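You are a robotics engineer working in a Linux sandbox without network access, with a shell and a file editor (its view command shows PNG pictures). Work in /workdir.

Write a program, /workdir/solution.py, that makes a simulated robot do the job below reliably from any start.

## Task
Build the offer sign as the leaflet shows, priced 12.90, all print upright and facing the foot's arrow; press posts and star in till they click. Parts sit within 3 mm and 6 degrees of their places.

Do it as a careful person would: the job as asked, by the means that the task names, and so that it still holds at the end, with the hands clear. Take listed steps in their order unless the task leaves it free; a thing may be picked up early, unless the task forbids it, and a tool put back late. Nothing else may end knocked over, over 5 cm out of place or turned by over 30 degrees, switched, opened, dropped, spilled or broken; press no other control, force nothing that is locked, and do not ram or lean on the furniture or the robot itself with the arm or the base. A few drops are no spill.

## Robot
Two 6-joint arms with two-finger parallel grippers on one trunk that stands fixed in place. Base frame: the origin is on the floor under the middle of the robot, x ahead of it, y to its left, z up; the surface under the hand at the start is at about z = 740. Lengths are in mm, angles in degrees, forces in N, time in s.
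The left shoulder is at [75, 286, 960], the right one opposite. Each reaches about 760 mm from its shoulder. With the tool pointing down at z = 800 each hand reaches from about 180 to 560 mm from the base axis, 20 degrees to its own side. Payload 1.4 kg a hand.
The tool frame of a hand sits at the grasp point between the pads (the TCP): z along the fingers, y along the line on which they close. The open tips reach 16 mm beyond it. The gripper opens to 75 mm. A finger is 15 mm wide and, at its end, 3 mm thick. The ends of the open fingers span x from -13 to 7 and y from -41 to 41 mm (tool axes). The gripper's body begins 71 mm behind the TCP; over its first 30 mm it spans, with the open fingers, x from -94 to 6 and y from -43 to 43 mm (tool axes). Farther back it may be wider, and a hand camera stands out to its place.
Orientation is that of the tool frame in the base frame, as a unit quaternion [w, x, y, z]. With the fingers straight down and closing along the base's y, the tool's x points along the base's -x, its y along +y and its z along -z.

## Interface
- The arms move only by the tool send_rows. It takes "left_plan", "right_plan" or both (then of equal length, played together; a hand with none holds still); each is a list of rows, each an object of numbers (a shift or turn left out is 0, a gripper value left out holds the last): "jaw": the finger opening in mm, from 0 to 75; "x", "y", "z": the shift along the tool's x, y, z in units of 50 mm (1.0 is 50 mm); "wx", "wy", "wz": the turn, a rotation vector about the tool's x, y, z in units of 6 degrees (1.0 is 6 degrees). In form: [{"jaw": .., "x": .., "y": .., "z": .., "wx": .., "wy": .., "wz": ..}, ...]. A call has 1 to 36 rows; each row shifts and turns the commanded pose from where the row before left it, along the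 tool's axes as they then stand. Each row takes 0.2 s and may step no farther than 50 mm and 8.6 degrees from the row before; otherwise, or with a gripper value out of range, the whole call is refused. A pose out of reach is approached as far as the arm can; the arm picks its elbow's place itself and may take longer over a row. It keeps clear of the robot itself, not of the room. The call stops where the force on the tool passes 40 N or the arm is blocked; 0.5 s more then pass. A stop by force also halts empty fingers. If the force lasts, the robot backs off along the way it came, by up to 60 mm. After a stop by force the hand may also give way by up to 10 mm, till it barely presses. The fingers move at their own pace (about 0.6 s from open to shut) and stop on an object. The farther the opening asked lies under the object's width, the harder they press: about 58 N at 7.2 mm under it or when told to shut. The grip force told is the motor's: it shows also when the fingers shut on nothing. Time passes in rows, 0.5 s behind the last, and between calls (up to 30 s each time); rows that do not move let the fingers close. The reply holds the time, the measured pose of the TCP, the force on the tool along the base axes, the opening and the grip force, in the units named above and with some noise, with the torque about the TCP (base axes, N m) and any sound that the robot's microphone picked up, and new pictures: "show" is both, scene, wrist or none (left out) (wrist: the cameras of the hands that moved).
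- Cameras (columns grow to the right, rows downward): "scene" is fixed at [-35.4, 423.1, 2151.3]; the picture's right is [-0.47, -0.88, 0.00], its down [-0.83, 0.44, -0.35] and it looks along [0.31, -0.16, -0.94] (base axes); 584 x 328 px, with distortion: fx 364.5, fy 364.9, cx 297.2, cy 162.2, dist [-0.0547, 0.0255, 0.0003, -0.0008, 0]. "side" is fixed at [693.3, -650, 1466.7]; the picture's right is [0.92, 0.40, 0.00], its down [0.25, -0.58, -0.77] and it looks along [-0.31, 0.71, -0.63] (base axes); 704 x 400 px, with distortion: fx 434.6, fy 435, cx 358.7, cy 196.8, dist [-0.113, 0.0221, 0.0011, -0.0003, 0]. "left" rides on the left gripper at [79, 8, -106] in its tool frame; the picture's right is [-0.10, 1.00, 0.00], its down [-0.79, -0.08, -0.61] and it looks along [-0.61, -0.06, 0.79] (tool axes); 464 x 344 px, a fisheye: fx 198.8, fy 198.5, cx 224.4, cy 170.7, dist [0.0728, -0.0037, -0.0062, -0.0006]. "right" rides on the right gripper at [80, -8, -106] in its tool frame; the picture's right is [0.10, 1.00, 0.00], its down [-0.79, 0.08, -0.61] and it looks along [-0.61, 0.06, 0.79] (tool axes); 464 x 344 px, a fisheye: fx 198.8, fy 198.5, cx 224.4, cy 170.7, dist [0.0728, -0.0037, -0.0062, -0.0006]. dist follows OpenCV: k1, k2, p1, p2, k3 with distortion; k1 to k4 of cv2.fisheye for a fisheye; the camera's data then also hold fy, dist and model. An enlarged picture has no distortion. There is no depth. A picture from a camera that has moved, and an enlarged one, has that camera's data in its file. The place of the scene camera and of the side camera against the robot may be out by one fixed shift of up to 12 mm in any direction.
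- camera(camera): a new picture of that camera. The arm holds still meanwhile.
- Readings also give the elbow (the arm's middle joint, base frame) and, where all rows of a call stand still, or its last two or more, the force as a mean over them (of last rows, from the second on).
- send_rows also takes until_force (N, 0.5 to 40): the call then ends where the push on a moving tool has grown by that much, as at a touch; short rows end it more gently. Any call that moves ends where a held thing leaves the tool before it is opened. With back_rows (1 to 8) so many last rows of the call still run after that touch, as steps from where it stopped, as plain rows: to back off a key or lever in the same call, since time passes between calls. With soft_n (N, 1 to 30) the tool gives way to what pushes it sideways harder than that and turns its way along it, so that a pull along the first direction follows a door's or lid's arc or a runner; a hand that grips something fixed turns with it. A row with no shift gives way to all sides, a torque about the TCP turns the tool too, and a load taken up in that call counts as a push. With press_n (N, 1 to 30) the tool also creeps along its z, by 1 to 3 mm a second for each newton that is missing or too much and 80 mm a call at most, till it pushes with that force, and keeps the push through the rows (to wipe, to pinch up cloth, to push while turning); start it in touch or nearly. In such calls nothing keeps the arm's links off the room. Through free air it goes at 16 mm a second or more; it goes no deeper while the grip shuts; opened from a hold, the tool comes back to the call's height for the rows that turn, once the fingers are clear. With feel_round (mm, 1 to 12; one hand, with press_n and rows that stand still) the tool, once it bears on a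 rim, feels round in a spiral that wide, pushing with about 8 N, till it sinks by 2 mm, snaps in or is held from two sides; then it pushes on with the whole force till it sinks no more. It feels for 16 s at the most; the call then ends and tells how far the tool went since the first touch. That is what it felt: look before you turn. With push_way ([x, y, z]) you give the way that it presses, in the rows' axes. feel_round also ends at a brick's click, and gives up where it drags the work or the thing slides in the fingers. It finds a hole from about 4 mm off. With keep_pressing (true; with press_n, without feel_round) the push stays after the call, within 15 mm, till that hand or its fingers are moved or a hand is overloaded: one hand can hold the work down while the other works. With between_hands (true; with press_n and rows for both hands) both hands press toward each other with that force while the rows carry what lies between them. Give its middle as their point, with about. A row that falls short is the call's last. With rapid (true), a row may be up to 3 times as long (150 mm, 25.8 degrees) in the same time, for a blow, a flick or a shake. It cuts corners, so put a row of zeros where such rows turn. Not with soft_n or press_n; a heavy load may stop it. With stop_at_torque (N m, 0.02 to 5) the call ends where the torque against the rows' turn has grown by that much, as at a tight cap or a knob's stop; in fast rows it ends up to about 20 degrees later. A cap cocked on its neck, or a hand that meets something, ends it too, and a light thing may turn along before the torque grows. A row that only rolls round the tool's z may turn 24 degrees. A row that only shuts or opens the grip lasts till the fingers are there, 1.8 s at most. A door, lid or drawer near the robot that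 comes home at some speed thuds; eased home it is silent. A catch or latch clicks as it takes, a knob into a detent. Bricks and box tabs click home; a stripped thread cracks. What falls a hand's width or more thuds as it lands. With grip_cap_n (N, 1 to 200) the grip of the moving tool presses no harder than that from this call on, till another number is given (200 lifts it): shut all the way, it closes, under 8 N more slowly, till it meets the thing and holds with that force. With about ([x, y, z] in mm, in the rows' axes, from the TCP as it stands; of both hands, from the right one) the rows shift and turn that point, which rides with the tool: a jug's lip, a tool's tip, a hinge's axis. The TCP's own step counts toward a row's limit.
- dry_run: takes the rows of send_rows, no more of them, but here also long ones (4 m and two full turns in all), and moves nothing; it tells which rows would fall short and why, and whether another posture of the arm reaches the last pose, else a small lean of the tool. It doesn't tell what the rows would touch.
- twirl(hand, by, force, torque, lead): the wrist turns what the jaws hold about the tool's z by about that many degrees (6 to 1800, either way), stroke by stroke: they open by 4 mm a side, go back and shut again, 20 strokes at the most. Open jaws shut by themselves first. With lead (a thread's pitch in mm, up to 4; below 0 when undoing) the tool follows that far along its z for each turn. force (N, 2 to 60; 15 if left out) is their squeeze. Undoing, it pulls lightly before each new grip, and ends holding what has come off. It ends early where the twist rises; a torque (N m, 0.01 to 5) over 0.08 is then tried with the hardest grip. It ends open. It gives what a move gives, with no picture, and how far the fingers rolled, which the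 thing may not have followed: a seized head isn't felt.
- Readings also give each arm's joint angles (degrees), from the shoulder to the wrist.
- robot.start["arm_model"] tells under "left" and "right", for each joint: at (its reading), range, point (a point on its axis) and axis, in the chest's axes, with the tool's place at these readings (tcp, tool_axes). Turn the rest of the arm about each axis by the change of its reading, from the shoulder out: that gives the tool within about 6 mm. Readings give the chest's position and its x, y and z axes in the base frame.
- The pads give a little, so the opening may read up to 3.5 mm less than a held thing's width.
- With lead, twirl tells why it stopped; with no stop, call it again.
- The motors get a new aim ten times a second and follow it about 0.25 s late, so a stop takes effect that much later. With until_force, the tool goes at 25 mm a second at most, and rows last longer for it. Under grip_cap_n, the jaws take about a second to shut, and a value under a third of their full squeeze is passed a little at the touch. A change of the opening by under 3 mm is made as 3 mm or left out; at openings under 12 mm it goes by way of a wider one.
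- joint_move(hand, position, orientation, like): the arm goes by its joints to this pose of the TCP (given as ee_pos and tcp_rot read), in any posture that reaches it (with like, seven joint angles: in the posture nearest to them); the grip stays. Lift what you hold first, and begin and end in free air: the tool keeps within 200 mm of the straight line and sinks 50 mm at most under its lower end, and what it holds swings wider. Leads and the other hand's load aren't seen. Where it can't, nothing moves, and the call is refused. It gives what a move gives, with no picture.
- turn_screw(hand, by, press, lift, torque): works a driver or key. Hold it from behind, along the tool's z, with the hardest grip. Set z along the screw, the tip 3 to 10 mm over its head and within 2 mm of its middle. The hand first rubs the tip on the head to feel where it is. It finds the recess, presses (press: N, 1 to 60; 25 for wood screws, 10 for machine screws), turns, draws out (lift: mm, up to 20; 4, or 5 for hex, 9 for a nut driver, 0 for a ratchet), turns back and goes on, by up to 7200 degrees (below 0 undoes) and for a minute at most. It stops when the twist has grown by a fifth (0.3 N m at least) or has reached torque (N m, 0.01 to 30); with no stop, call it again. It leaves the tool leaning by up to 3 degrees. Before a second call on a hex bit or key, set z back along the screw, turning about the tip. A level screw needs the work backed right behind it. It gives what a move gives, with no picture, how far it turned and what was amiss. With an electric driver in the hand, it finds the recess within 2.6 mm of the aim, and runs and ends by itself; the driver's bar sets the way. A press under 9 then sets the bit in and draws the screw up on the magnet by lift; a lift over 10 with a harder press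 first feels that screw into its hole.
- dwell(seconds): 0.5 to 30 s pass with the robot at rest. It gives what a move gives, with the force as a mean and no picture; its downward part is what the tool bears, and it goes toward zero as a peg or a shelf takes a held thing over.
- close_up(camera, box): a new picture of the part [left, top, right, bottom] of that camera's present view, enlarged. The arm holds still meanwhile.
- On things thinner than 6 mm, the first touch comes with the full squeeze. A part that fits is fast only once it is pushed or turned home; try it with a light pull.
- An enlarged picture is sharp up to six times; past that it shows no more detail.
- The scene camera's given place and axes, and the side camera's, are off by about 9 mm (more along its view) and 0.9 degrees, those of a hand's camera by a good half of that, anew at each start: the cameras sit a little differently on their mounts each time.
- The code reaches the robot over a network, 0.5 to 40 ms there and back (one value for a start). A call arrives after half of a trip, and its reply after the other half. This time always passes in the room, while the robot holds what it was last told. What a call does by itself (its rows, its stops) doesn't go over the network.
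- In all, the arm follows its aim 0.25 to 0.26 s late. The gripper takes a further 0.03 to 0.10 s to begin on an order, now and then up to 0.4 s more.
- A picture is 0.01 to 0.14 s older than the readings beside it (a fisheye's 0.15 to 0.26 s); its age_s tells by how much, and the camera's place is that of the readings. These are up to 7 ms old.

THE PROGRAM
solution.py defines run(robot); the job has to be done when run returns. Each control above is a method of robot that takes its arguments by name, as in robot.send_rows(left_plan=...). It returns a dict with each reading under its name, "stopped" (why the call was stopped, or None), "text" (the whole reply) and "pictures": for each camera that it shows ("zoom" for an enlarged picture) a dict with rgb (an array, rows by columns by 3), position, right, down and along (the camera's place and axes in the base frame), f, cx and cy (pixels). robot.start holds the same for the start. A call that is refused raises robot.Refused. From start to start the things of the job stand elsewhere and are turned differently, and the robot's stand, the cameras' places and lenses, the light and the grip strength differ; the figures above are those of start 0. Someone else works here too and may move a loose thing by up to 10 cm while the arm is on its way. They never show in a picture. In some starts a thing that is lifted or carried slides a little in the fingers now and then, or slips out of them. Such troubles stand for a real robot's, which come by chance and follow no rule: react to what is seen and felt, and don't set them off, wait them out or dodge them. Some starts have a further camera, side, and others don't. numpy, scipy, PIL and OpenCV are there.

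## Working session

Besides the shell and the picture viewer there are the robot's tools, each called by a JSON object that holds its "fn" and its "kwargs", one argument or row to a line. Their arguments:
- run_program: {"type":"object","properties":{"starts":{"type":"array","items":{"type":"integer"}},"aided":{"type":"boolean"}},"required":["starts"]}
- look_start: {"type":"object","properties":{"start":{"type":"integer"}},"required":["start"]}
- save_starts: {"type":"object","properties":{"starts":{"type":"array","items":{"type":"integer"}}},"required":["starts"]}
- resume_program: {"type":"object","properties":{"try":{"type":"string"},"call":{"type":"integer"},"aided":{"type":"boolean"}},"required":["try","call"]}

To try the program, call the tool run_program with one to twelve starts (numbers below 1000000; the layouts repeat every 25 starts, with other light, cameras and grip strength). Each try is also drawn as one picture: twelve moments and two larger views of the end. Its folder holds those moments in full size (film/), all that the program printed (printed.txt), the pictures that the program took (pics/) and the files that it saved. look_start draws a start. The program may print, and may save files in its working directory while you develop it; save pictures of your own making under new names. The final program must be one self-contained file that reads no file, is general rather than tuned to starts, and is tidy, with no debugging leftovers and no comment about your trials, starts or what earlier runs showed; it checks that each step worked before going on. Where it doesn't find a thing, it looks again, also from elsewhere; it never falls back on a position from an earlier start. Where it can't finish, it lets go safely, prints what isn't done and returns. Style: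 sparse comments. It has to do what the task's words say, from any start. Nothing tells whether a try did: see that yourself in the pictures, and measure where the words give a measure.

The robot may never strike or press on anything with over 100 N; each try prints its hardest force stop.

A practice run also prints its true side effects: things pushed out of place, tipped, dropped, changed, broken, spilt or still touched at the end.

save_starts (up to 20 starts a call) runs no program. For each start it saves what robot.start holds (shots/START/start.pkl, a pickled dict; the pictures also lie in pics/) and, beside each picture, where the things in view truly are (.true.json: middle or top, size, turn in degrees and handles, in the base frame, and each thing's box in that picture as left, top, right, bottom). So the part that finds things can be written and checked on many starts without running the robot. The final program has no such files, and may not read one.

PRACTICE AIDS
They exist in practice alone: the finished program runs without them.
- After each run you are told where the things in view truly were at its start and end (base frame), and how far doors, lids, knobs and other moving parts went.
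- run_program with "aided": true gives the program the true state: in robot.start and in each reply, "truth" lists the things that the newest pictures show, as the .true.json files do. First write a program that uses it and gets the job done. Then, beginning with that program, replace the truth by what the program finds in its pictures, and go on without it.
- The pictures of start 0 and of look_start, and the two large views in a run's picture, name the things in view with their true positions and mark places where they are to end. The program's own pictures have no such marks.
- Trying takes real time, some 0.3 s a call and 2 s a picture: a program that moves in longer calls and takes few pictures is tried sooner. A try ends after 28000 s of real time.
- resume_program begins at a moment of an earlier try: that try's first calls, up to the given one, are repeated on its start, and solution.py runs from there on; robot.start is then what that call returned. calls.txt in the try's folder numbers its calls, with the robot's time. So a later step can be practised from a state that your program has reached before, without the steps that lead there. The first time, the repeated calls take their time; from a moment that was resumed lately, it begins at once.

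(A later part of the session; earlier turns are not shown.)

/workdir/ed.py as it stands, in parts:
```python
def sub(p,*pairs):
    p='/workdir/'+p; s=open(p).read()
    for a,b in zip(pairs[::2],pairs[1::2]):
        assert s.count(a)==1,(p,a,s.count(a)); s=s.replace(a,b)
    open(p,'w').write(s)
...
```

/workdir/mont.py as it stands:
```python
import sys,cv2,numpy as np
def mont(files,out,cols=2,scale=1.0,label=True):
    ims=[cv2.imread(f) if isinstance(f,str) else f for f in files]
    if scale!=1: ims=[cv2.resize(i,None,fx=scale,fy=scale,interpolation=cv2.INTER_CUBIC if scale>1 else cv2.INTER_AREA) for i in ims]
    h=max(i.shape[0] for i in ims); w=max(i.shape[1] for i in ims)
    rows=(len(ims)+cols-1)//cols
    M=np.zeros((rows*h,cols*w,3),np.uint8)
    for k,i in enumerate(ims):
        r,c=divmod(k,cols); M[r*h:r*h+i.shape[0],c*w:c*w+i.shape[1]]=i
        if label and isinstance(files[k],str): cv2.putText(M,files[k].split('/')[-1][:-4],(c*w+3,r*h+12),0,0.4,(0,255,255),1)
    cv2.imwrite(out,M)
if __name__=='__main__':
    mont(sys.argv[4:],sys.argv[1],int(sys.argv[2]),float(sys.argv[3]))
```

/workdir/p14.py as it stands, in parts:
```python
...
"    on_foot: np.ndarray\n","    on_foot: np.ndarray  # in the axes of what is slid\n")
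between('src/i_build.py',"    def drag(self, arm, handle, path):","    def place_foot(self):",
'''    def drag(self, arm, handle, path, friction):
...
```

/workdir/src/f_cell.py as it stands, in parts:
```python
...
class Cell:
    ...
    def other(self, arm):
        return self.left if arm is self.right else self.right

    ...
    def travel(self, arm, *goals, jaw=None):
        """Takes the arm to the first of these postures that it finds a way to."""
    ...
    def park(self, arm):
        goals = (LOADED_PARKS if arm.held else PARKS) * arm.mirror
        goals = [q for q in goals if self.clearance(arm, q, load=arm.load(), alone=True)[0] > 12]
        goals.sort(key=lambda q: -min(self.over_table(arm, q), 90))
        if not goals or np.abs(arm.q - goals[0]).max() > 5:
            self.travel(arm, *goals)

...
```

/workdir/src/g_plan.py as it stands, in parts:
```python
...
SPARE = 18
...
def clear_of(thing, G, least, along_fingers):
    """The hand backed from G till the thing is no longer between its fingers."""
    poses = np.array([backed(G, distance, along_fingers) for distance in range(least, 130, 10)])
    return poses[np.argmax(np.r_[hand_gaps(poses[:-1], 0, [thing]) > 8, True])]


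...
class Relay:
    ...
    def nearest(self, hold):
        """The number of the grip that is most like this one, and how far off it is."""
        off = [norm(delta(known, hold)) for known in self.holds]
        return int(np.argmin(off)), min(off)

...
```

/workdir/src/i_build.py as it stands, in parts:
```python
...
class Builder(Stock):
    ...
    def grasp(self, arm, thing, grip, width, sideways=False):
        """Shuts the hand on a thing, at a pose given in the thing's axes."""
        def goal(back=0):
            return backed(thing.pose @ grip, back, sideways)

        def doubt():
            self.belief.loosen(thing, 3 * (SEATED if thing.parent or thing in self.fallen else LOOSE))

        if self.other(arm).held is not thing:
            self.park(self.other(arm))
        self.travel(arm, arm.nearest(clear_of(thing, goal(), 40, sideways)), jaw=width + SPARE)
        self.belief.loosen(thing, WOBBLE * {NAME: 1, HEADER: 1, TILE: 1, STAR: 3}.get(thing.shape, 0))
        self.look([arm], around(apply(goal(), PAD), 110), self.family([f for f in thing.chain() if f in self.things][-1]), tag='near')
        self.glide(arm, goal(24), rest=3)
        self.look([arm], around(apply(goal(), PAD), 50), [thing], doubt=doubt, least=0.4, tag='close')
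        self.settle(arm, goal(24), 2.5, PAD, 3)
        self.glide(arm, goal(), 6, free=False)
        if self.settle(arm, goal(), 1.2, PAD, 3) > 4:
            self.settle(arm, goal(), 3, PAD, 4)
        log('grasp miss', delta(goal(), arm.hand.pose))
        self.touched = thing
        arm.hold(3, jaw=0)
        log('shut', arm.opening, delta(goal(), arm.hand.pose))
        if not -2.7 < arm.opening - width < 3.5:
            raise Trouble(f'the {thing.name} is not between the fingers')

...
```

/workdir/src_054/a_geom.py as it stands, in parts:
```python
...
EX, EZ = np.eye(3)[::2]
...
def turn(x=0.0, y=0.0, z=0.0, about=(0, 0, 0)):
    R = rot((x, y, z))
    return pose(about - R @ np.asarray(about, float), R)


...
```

```bash
cd /workdir && awk -F'[][ ]' '($2>=509 && $2<=531) || ($2>=598 && $2<=660)' runs/058_start166/log.txt | cut -c1-200; ls runs/058_start166 | grep -E 'o_1[2-6]' | tr '\n' ' '
```

```text
[509 922s]   fit#122 seated d5.2 foot 79/79 tile 81/68 tile 38/20 tile 19/19 post 34/30 pricc 38/30
[509 922s] seated [-1.8 -0.2  0.7  1.7 -0.2 -0.2] [-1.7 -0.3  0.5  1.6 -0.2 -0.2]
[509 922s] == slide slat block by star [-50.    0.6   0. ] left 18.8
[516 947s]   fit#124 near d2.2 foot 75/54 slatb 85/85 heads 91/85 star 58/58
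[518 949s]   fit#125 close d0.9 slatb 85/85 star 55/55
[519 951s] grasp miss [ 0.3 -0.9 -0.1 -0.2  0.1  0.1]
[520 952s] shut 4.3 [ 0.3 -0.5  1.6 -0.2  0.1  0.1]
[524 958s] drag [558.1 346.4 -90.7] [559.3 346.3 -90.7] tilt 0.2 z 740.2 [ 0.2 -0.2  0. ]
[530 966s]   fit#126 left d4.7 slatb 51/44 heads 87/59 star 64/63
[530 966s] slat block at [557.5 347.  -90.8] [369.0, 66.0, 757.0]
[530 966s] == header slat left m22 x0 z32 yaw-0 p10 r6 s0 [-1.  0.]
[600 1082s]   fit#143 seated d4.2 foot 69/66 tileb 71/70 tile 26/26 postb 72/72 top  78/78 leaf 16/16 slatb 65/64 names 88/88 heads 41/41 star 2/2 tile 2/2 tile 55/55 tile 82/82 tile 58/58 post 58/58 
[600 1082s] seated [0.7 0.7 0.1 0.4 0.  0.1] [0.7 0.7 0.1 0.4 0.  0.1]
[600 1082s] == slide slat block by star [41.9 -0.5 -0. ] left 18.8
[605 1096s]   fit#145 near d1.4 foot 68/65 slatb 90/86 star 17/17
[606 1098s]    glide miss left [-0.5 -0.4 13.1] want [ 0.2 46.  74.1 61.  -1.6 93.8] q [-0.1 44.3 74.  62.1 -2.1 93.6] lead [-0.1  2.4 -0.3 -0.6  0.1 -0.2] bias [-0.1  0.8  0.2 -0.6  0.1 -0.1]
[607 1098s]   fit#146 close d1.6 slatb 90/90 star 19/19
[607 1098s]   fit#147 close d2.6 slatb 91/91 star 41/41
[611 1103s]    glide miss left [-1.   2.8 36.2] want [-0.  55.7 62.9 67.9 -1.9 92.6] q [-0.  51.9 61.5 71.9 -2.8 92.3] lead [ 0.2  5.2  0.8 -4.7  1.4  0.6] bias [-0.1  0.8  0.2 -0.6  0.1 -0.1]
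[618 1108s] grasp miss [  2.5  -9.3 -35.5  -1.3   0.8   0.3]
[619 1110s] shut 0.0 [  2.6   0.6 -36.1  -3.6   0.8   0.5]
[619 1110s] TROUBLE the star is not between the fingers 
[623 1115s]    glide miss left [-1.1  0.1 -9.6] want [-0.4 49.4 59.1 73.9 -3.1 92.8] q [-0.4 50.2 60.  72.8 -3.1 92.9] lead [ 0.  -0.5 -1.2  1.   0.3 -0.1] bias [-0.1  0.8  0.2 -0.6  0.1 -0.1]
[630 1125s]   fit#148 stock d1.5 foot 68/64 tileb 86/86 tile 43/43 tile 62/62 postb 87/87 post 51/51 post 61/61 top  78/78 pricc 13/13 leaf 73/69 slatb 70/66 star 34/34
[630 1125s] == slide slat block by star [41.7 -0.5 -0.1] left 1.888677145916553
[634 1135s]   fit#151 near d2.1 leaf 65/37 foot 63/63 slatb 88/81 star 74/74 post 65/65
[636 1138s]   fit#152 close d2.2 foot 55/55 slatb 89/87 star 76/76
[642 1143s] grasp miss [ 0.2  0.   0.4  0.2  0.1 -0.1]
[643 1144s] shut 4.3 [ 0.3 -1.6  0.8  0.6 -0.  -0.3]
[647 1150s] drag [601.6 345.2 -90.8] [601.3 345.8 -90.7] tilt 0.2 z 740.0 [6.8 1.8 2.9]
[652 1157s]    glide miss left [ 8.8  2.1 -9.4] want [  7.3  64.8  31.6  88.5  17.7 100.4] q [  7.5  61.9  39.1  80.9  17.8 100.6] lead [ 0.1 -2.   2.3  1.4  0.2  0.2] bias [-0.   0.3  0.5 -0.2 -0.2 -
[656 1163s]    glide miss left [ 6.   1.3 -8.1] want [  7.3  64.4  23.3  94.4  17.4 100.6] q [  7.4  56.4  40.4  81.5  17.5 100.5] lead [ 0.1 -1.7  1.5  1.6  0.1  0.2] bias [-0.  -0.3  0.5  0.4 -0.2 -
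[657 1163s]   fit#153 left d2.3 leaf 85/85 slatb 93/93 star 58/58
[657 1163s] slat block at [599.8 345.3 -89.8] [369.0, 66.0, 757.0]
[657 1163s] == star left m22 x0 z52 yaw-0 p20 r6 s0 [-1. -1.]
[660 1165s]   fit#154 near d2.6 leaf 70/39 foot 63/63 slatb 90/90 star 50/50 post 70/67
o_120_mouth_right.jpg o_121_mouth_left.jpg o_122_seated_right.jpg o_123_seated_left.jpg o_124_near_left.jpg o_125_close_left.jpg o_126_left_left.jpg o_127_near_left.jpg o_128_close_left.jpg o_129_held_left.jpg o_130_hover_left.jpg o_131_hover_right.jpg o_132_mouth_left.jpg o_133_mouth_right.jpg o_134_seated_left.jpg o_135_seated_right.jpg o_136_near_left.jpg o_137_close_left.jpg o_138_held_left.jpg o_139_hover_left.jpg o_140_hover_right.jpg o_141_mouth_left.jpg o_142_mouth_right.jpg o_143_seated_left.jpg o_144_seated_right.jpg o_145_near_left.jpg o_146_close_left.jpg o_147_close_left.jpg o_148_stock_scene.jpg o_149_stock_scene.jpg o_150_stock_scene.jpg o_151_near_left.jpg o_152_close_left.jpg o_153_left_left.jpg o_154_near_left.jpg o_155_close_left.jpg o_156_held_left.jpg o_157_hover_left.jpg o_158_hover_right.jpg o_159_mouth_left.jpg o_160_mouth_right.jpg o_161_seated_left.jpg o_162_seated_right.jpg 
```

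```bash
cd /workdir && R=runs/058_start166; python3 mont.py v/m.png 3 0.75 $R/o_125_close_left.jpg $R/o_126_left_left.jpg $R/o_128_close_left.jpg $R/o_145_near_left.jpg $R/o_147_close_left.jpg $R/o_151_near_left.jpg
```

```text
(no output)
```

View /workdir/v/m.png

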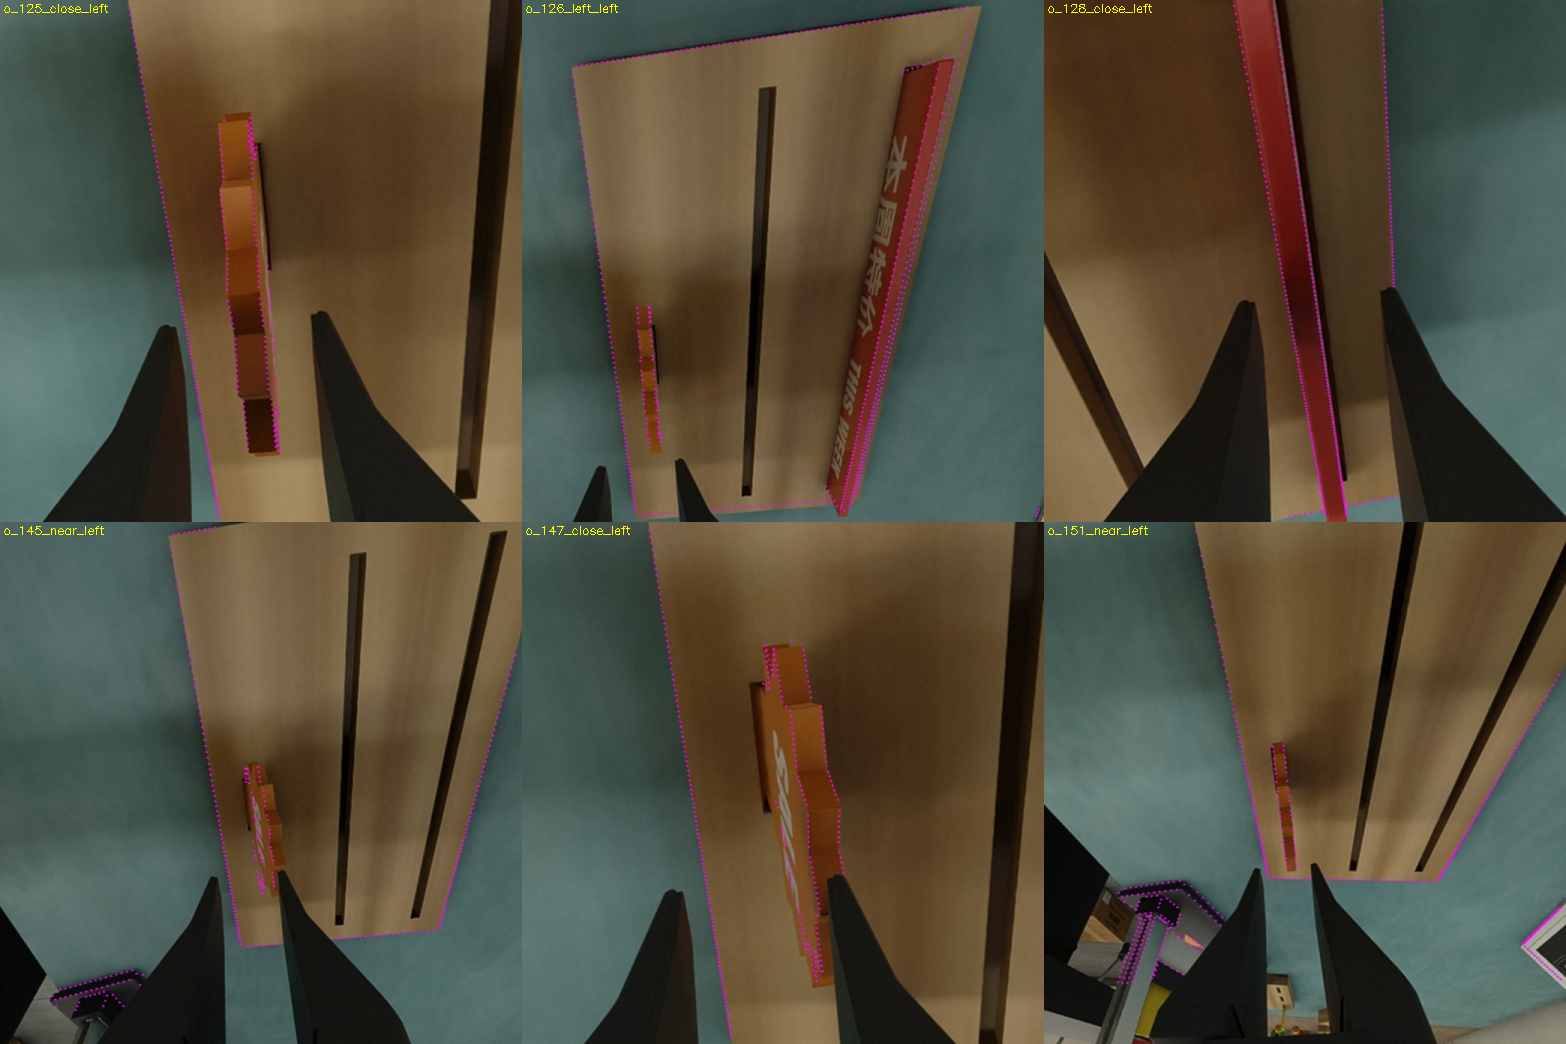

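```bash
cd /workdir && cat src/h_job.py; grep -n "WOBBLE\|SEATED\|LOOSE" src/[a-g]_*.py | head
```

```text
# ---------------------------------------------------------------- keeping track of the things

PRICE = '1290'
NAME_Z, CASSETTE_Z, HEADER_Z, RAIL_Z = 34.0, 76.0, 152.0, SOCKET_FLOOR + POST_TOP
POCKET_FLOOR, SLOT_FLOOR = CASSETTE_Z + 8, RAIL_Z + 6
SURVEY = np.array([[-4, -9, 106, 63, 0, 0], [-30, 14, 72, 74, 14, 55], [-8, 3, 89, 72, -18, -58], [-36, 14, 80, 50, 0, -3]])
BANDS = ((-520, -60), (-150, 300), (200, 720))
UNKNOWN = Frame('unknown', shift(z=TABLE), Shape().block(180, 900, -600, 700, 0, 215))
LOOSE, SEATED = np.array([1, 1, 0, 0, 0, 0.3]), np.array([0.4, 0.4, 0.3, 0.8, 0.5, 0.4])
WOBBLE = np.array([0, 0, 0, 1.5, 0, 0])  # of a plate in its slot


class Stock(Cell):
    def __init__(self, robot):
        super().__init__(robot)
        self.leaflet, self.foot = Frame('leaflet', np.eye(4), LEAFLET), Frame('foot', np.eye(4), FOOT)
        self.rail, self.cassette = Frame('top rail', np.eye(4), RAIL), Frame('price cassette', np.eye(4), CASSETTE)
        slats, tiles, posts = self.blocks = [Frame(name + ' block', np.eye(4), shape) for name, shape in
                                             (('slat', SLAT_BLOCK), ('tile', TILE_BLOCK), ('post', POST_BLOCK))]
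        self.name, self.header, self.star = [Frame(name, shift(0, y, 8), shape, slats) for name, y, shape in
                                             (('name slat', 0, NAME), ('header slat', 55, HEADER), ('star', -55, STAR))]
        self.tiles = [Frame('tile', shift(x, y, 8), TILE, tiles) for y in (-32, 32) for x in (-70, 0, 70)]
        self.posts = [Frame('post', shift(x, 0, 8), POST, posts) for x in (-40, 40)]
        self.missing = [self.leaflet, self.foot, *self.blocks, self.rail, self.cassette,
                        self.name, self.header, self.star, *self.tiles, *self.posts]
        for part in self.missing[7:]:
            self.belief.loosen(part, SEATED)
        self.homes = {part: (part.parent, part.local) for part in self.missing[7:]}
        self.things, self.seats, self.steps, self.fallen = [UNKNOWN], {}, [], set()
        self.drawn = {}  # where blocks stood that have been drawn nearer

    def undone(self):
        return [step for step in self.steps if not step.done or step.kind.clicks and step.part not in self.fast]

    def overview(self):
        for arm in self.arms:
            self.park(arm)
        return [self.picture(self, np.array(list(itertools.product((180, 880), band, (TABLE, TABLE + 60))))) for band in BANDS]

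    def panorama(self, arm):
        return self.picture(arm, apply(arm.camera.pose, [(-110, -110, 100), (110, 30, 100)]))

    def search(self, views):
        """Looks in these views for the things that are missing."""
        plan = Plan(views, self.hands())
        for thing in [t for t in self.missing if t.parent is None]:
            family = [t for t in self.missing if thing in t.chain()]
            found = plan.find(family, [t for t in self.without(UNKNOWN) if t.parent is None])
            if found is not None:
                either_way = thing in (self.cassette, self.rail, *self.blocks[1:])
                thing.local = found @ turn(z=180) if either_way and found[0, 1] < 0 else found
                self.belief.loosen(thing, 40 * LOOSE, keep=0)
                self.things, self.missing = self.things + family, [t for t in self.missing if t not in family]
        if not self.missing:
            self.things = self.without(UNKNOWN)
        fit = self.fit([(view, self.without(UNKNOWN)) for view in views], tries=0)
        fit.accept()
        trace(fit, 'search')

    def register(self, view, tries=1500):
        """Lets the known things in a view tell where its camera is."""
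        fit = self.fit([(view, self.without(UNKNOWN))], tries)
        trace(fit, 'tour')
        fit.accept() if fit.support(*self.things) > 0.3 else fit.undo()
        return view

    def tour(self, arm):
        """Views of the table from a hand's camera in several postures, which also show where the hand truly is."""
        for q in SURVEY * arm.mirror:
            if self.route(arm, q):
                self.travel(arm, q)
                yield self.register(self.panorama(arm))
        self.park(arm)

    def seek(self, arm):
        for view in self.tour(arm):
            if self.missing:
                self.search([view])

    def survey(self):
        views = self.overview()
        self.search(views)
        for arm in self.arms:
            view = self.picture(arm, apply(arm.hand.pose, [(5, 62, -50), (5, -62, -50), (-30, 0, 35)]))
            fit = self.fit([(view, arm.fingers)], 1500)
            trace(fit, 'mount')
            fit.accept()
            self.seek(arm)
        if self.missing:
            raise Trouble('not found: ' + ', '.join(t.name for t in self.missing))
        self.table = Plan(views, self.hands()).table()
        self.walls.local[:2, 3] = np.maximum(GRID[inset(self.table, GRID) > 0].max(0) - 10, self.walls.local[:2, 3])
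        log('walls', self.walls.local[:2, 3])

    def take_stock(self):
        """Looks the table over, and searches anew for whatever has been moved."""
        views = self.overview()
        fit = self.fit([(view, self.things) for view in views], tries=0)
        trace(fit, 'stock')
        moved = [t for t in self.things if t.parent is None and fit.weakest(t) < 0.3 and fit.share([t]).sum() > 9]
        self.things, moved = self.without(*self.fallen.intersection(moved)), [t for t in moved if t not in self.fallen]
        if not moved:
            return fit.accept()
        fit.undo()
        before = {t: planar(t.pose) for t in moved}  # dev
        self.missing = [part for thing in moved for part in self.family(thing)]
        self.things = self.without(*self.missing) + [UNKNOWN]
        try:
            self.search(views)
            for arm in self.arms:
                if self.missing and not arm.held:
                    self.seek(arm)
        finally:
            log('stock', [(t.name, t in self.missing, planar(t.pose) - p) for t, p in before.items()])
            self.fallen.update({self.rail, self.cassette}.intersection(self.missing))
            self.things, self.missing = self.without(UNKNOWN) + [t for t in self.missing if t not in self.fallen], []

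    def visit(self, points, *ways):
        """Brings a hand's camera before these points, to see them from about one of these directions; tells which, or None."""
        for arm in sorted(self.arms, key=lambda arm: norm(arm.base[:3, 3] - points.mean(0))):
            self.park(self.other(arm))
            if self.face(arm, points, ways):
                return arm

    def read_tiles(self):
        """Which tile shows which figure."""
        block, figures, points = self.blocks[1], {}, outline(*self.tiles)
        for way in ((0, -1, 1), (0.5, -1, 1.5), (-0.5, -1, 0.8), (0, 1, 1)):
            arm = self.visit(points, block.pose[:3, :3] @ way)
            if arm:
                view = self.picture(arm, points)
                fit = self.fit([(view, self.family(block))])
                trace(fit, 'tiles')
                fit.accept()
                readings = [(*read_figure(view, tile.pose @ T), tile, T) for tile in self.tiles for T in (np.eye(4), turn(z=180))]
                log('figures', [(r[1], round(r[0], 2)) for r in readings if r[0] > 0.5])
                for match, figure, tile, T in sorted(readings, key=lambda reading: -reading[0]):
                    if match > 0.88 and figure not in figures and tile not in figures.values():
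                        figures[figure], tile.local = tile, tile.local @ T
            if set(PRICE) <= set(figures):
                return figures
        raise Trouble('the figures of the price were not all found')

    def list_steps(self, figures):
        def both(x, z):
            return [shift(x, 0, z), shift(x, 0, z) @ turn(z=180)]

        sockets = both(-SOCKET_X, SOCKET_FLOOR) + both(SOCKET_X, SOCKET_FLOOR)
        built = [Frame('foot', flat(0, 0, 0), FOOT)] + [Frame('post', flat(0, 0, 0) @ seat, POST) for seat in sockets[::2]]
        self.steps = [Step(post, POST_KIND, sockets, SOCKET_TOP, there) for post, there in zip(self.posts, (built[:1], built))]
        listed = [(self.name, SLAT_KIND, [shift(z=NAME_Z)], RAIL_Z, NAME_PRINT),
                  (self.cassette, CASSETTE_KIND, [shift(z=CASSETTE_Z)], RAIL_Z, CASSETTE_STRIPE),
                  *[(figures[PRICE[k]], TILE_KIND, [shift(POCKETS[k], 0, POCKET_FLOOR)], CASSETTE_Z + POCKET_TOP, FIGURES[PRICE[k]])
                    for k in (0, 3, 1, 2)],
                  (self.header, SLAT_KIND, [shift(z=HEADER_Z)], RAIL_Z, HEADER_PRINT),
                  (self.rail, RAIL_KIND, both(0, RAIL_Z), RAIL_Z + 12, RAIL_SLOT),
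                  (self.star, STAR_KIND, [shift(z=SLOT_FLOOR)], RAIL_Z + 18, None)]
        for part, kind, seats, mouth, mark in listed:
            self.steps.append(Step(part, kind, seats, mouth, built, mark))
            built = built + [Frame(part.name, flat(0, 0, 0) @ seats[0], part.shape)]
```

```bash
cd /workdir && python3 - <<'EOF'
from ed import *
sub('src/i_build.py',
'''        if self.other(arm).held is not thing:
            self.park(self.other(arm))
        self.travel(arm, arm.nearest(clear_of(thing, goal(), 40, sideways)), jaw=width + SPARE)
''','''        slack = thing is self.star and thing.parent in self.blocks  # it may lean far to either side
        leans = [self.homes[thing][1] @ turn(x=lean, about=6 * EZ) for lean in (-9, 0, 9) if slack]
        if self.other(arm).held is not thing:
            self.park(self.other(arm))
        self.travel(arm, arm.nearest(clear_of(thing, goal(), 40, sideways)), jaw=width + SPARE + 20 * slack)
''',
"[thing], doubt=doubt, least=0.4, tag='close')","[thing], guesses=leans, doubt=doubt, least=0.4, tag='close')")
EOF
python3 mk.py src/dbg.py ex/e8.py 058_start166:step10 058_start191:step10 057_start116:step10 058_start241:step10
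```

```text
['/workdir/runs/058_start166/ck_0600_step10.b64', '/workdir/runs/058_start191/ck_0621_step10.b64', '/workdir/runs/057_start116/ck_0606_step10.b64', '/workdir/runs/058_start241/ck_0715_step10.b64']
```

{"fn": "resume_program", "kwargs": {
  "try": "runs/058_start166",
  "call": 600,
  "aided": true
}}

```text
start 166: the program ran to its end; ended at 1209 s after 75 calls; force stops 0; side effects: none; picture: runs/059_start166/film.png
truly, at the start (base frame, mm): sign foot middle [551.0, 130.0, 757.0], turned 0.0 degrees; name slat middle [606.0, 352.0, 769.0], turned -90.0 degrees; header slat middle [661.0, 351.0, 769.0], turned -90.0 degrees; price cassette middle [472.0, 335.0, 778.0], turned -75.0 degrees; figure nine tile middle [390.0, -143.0, 780.0], turned -90.0 degrees; figure one tile middle [390.0, -283.0, 780.0], turned -90.0 degrees; figure zero tile middle [454.0, -143.0, 780.0], turned -90.0 degrees; figure two tile middle [454.0, -213.0, 780.0], turned -90.0 degrees; top rail middle [358.0, 99.0, 749.0], turned 108.0 degrees; sign post middle [582.0, -397.0, 846.0], turned -127.0 degrees; sign post middle [630.0, -333.0, 846.0], turned -127.0 degrees; sale star middle [551.0, 352.0, 788.0], turned -90.0 degrees; figure five tile middle [390.0, -213.0, 780.0], turned -90.0 degrees; tile block middle [422.0, -213.0, 751.0], turned -90.0 degrees; figure seven tile middle [454.0, -283.0, 780.0], turned -90.0 degrees; post block middle [606.0, -365.0, 757.0], turned -127.0 degrees
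truly, at the end (base frame, mm): sign foot middle [369.0, 66.0, 757.0], turned -77.0 degrees; name slat middle [369.0, 66.0, 795.0], turned -77.0 degrees; header slat middle [369.0, 67.0, 913.0], turned -77.0 degrees; price cassette middle [369.0, 67.0, 854.0], turned -77.0 degrees; figure nine tile middle [374.0, 44.0, 856.0], turned -77.0 degrees; figure one tile middle [354.0, 132.0, 856.0], turned -77.0 degrees; figure zero tile middle [384.0, 2.0, 856.0], turned -77.0 degrees; figure two tile middle [363.0, 90.0, 856.0], turned -77.0 degrees; top rail middle [369.0, 67.0, 945.0], turned 103.0 degrees; sign post middle [394.0, -37.0, 851.0], turned -77.0 degrees; sign post middle [345.0, 170.0, 851.0], turned -77.0 degrees; sale star middle [369.0, 67.0, 983.0], turned -77.0 degrees
[666 1186s] DONE
```

```bash
cd /workdir; cut -c1-170 runs/059_start166/log.txt
```

```text
[600 1082s] == slide slat block by star [41.9 -0.5 -0. ] left 18.8
[605 1101s]   fit#1 near d2.1 foot 72/72 slatb 89/88 star 62/62
[607 1104s]   fit#2 close d1.5 slatb 88/88 star 79/79
[607 1104s]     guesses [55.7 29.6]
[612 1109s] grasp miss [-0.6  0.1  1.9  0.2 -0.1  0.2]
[613 1110s] shut 4.3 [-0.5  0.4  1.5  0.1 -0.2  0. ]
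[617 1116s] drag [603.6 346.  -90.8] [601.3 345.8 -90.7] tilt 0.3 z 740.5 [0.  0.3 0.7]
[621 1122s]    glide miss left [ 0.7 -0.3 -7.3] want [ 0.1 68.6 25.4 90.5 -1.6 93.7] q [ 0.  62.2 39.5 80.7 -1.6 93.8] lead [-0.3 -1.  -0.4  1.5 -0.6 -0.4] bias [-0.   0.
[623 1124s]   fit#3 left d0.9 leaf 79/79 slatb 93/93 star 51/51
[623 1124s] slat block at [602.7 344.8 -90.9] [369.0, 66.0, 757.0]
[623 1124s] == star left m20 x0 z52 yaw-0 p20 r6 s0 [-1. -1.]
[626 1127s]   fit#4 near d3.1 leaf 74/66 foot 61/61 slatb 83/61 star 49/49 post 68/68
[628 1129s]   fit#5 close d2.6 slatb 89/85 star 83/83
[628 1129s]     guesses [34.7 56.3]
[632 1134s] grasp miss [-0.  -1.9  3.   0.7 -0.2 -0.1]
[633 1135s] shut 4.3 [-0.4 -3.7  2.9  1.  -0.4 -0.4]
[635 1139s]    glide miss left [4.3 1.3 9.1] want [  7.4  59.7  43.1  80.4  18.1 101.5] q [  7.5  59.6  41.2  81.3  18.1 101.6] lead [ 0.2 -0.2  0.2  0.2 -0.  -0.1] bias 
[635 1139s] lifted 4.3
[636 1139s]   fit#6 held d1.9 foot 76/76 slatb 90/89 star 49/49
[636 1139s]     guesses [20.1]
[636 1139s] in hand [ 2.3 -0.2  4.3 -0.2 -1.2 -0.1]
[642 1154s]   fit#7 hover d3.3 foot 81/81 star 51/51 tileb 55/44 tile 59/59 postb 73/62 top  72/72 leaf 49/49 heads 72/72 tile 20/20 tile 66/66
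[642 1154s]     guesses [38.  33.9 29.2]
[642 1154s] in hand [ 1.7 -0.3  2.9 -0.1  0.4  0.1]
[647 1161s]   fit#9 mouth d6.4 foot 70/70 star 55/53 tileb 73/70 tile 65/65 postb 77/63 post 39/39 top  74/74 pricc 50/50 heads 77/77 tile 76/58
[647 1161s] hover 6 seen [-1.3  1.1  0.6] at [-5.5 -1.3 -5.8] hand [ 2.3 -0.3  2.6 -0.1  0.4  0.1]
[652 1164s]   fit#11 mouth d2.6 foot 78/78 star 55/54 tileb 74/71 tile 61/61 postb 81/76 top  78/78 pricc 32/32 heads 84/84 tile 73/69
[652 1164s] hover 6 seen [-0.1 -0.1  0. ] at [-4.9 -3.2 -6. ] hand [ 2.3 -0.3  2.7 -0.2  0.4  0.2]
[653 1166s]   guide -3 1 1 0 0 0 1.5 [-4.  -3.2 -0.4] [12.3 -5.6 -0.2]
[654 1169s]   guide -6 0 1 0 1 1 2 [-1.2  1.2  4.7] [12.1 -5.3  0. ]
[655 1171s]   guide -7 0 0 0 0.8 0.8 2.5 [1.  1.  9.8] [-0.3 -0.2  0.1]
[656 1173s]   guide -12 0 0 0 0 0 3 [-0.5  0.9 10. ] [ 0.1 -0.3 -0.2]
[657 1174s] press 8 [ 0.   2.   1.7  1.8 -0.7 -0. ] False most 32
[658 1176s] press 13 [ 0.   3.3  2.7  3.  -1.2 -0. ] False most 32
[659 1178s] press 17 [ 0.   4.3  3.5  4.  -1.5 -0. ] False most 32
[660 1179s]    ! send_rows None ['heard: snap']
[660 1179s] press 20 [ 0.   5.1  4.2  4.6 -1.8 -0. ] True most 32
[666 1186s]   fit#13 seated d3.5 foot 76/76 star 40/40 tileb 66/61 tile 53/53 top  78/62
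[666 1186s] seated [ 0.4  0.6  0.2 -0.1 -0.  -0. ] [-0.   0.   0.  -0.1 -0.  -0. ]
[666 1186s] DONE
```

```bash
cd /workdir && python3 fin.py && cp solution.py v/solution_060.py && rm -rf src_060 && cp -r src src_060 && python3 -m pyflakes solution.py 2>&1 | head; grep -nE "log\(|trace\(|# dev|tag=|truth|open\(" solution.py | head; wc -l solution.py
```

```text
undefined set()
unused {'run'}
unused attrs {'data'}
candidates {'score'}
2824 lines, longest 146 over 140: 3
python3.13: No module named pyflakes
34:    s, c = np.linalg.norm(v), (np.trace(R) - 1) / 2
303:    red, green, blue = np.log(smooth + 10).transpose(2, 0, 1)
329:        self.tone = 60 * np.log(smooth + 25)
2823 solution.py
```

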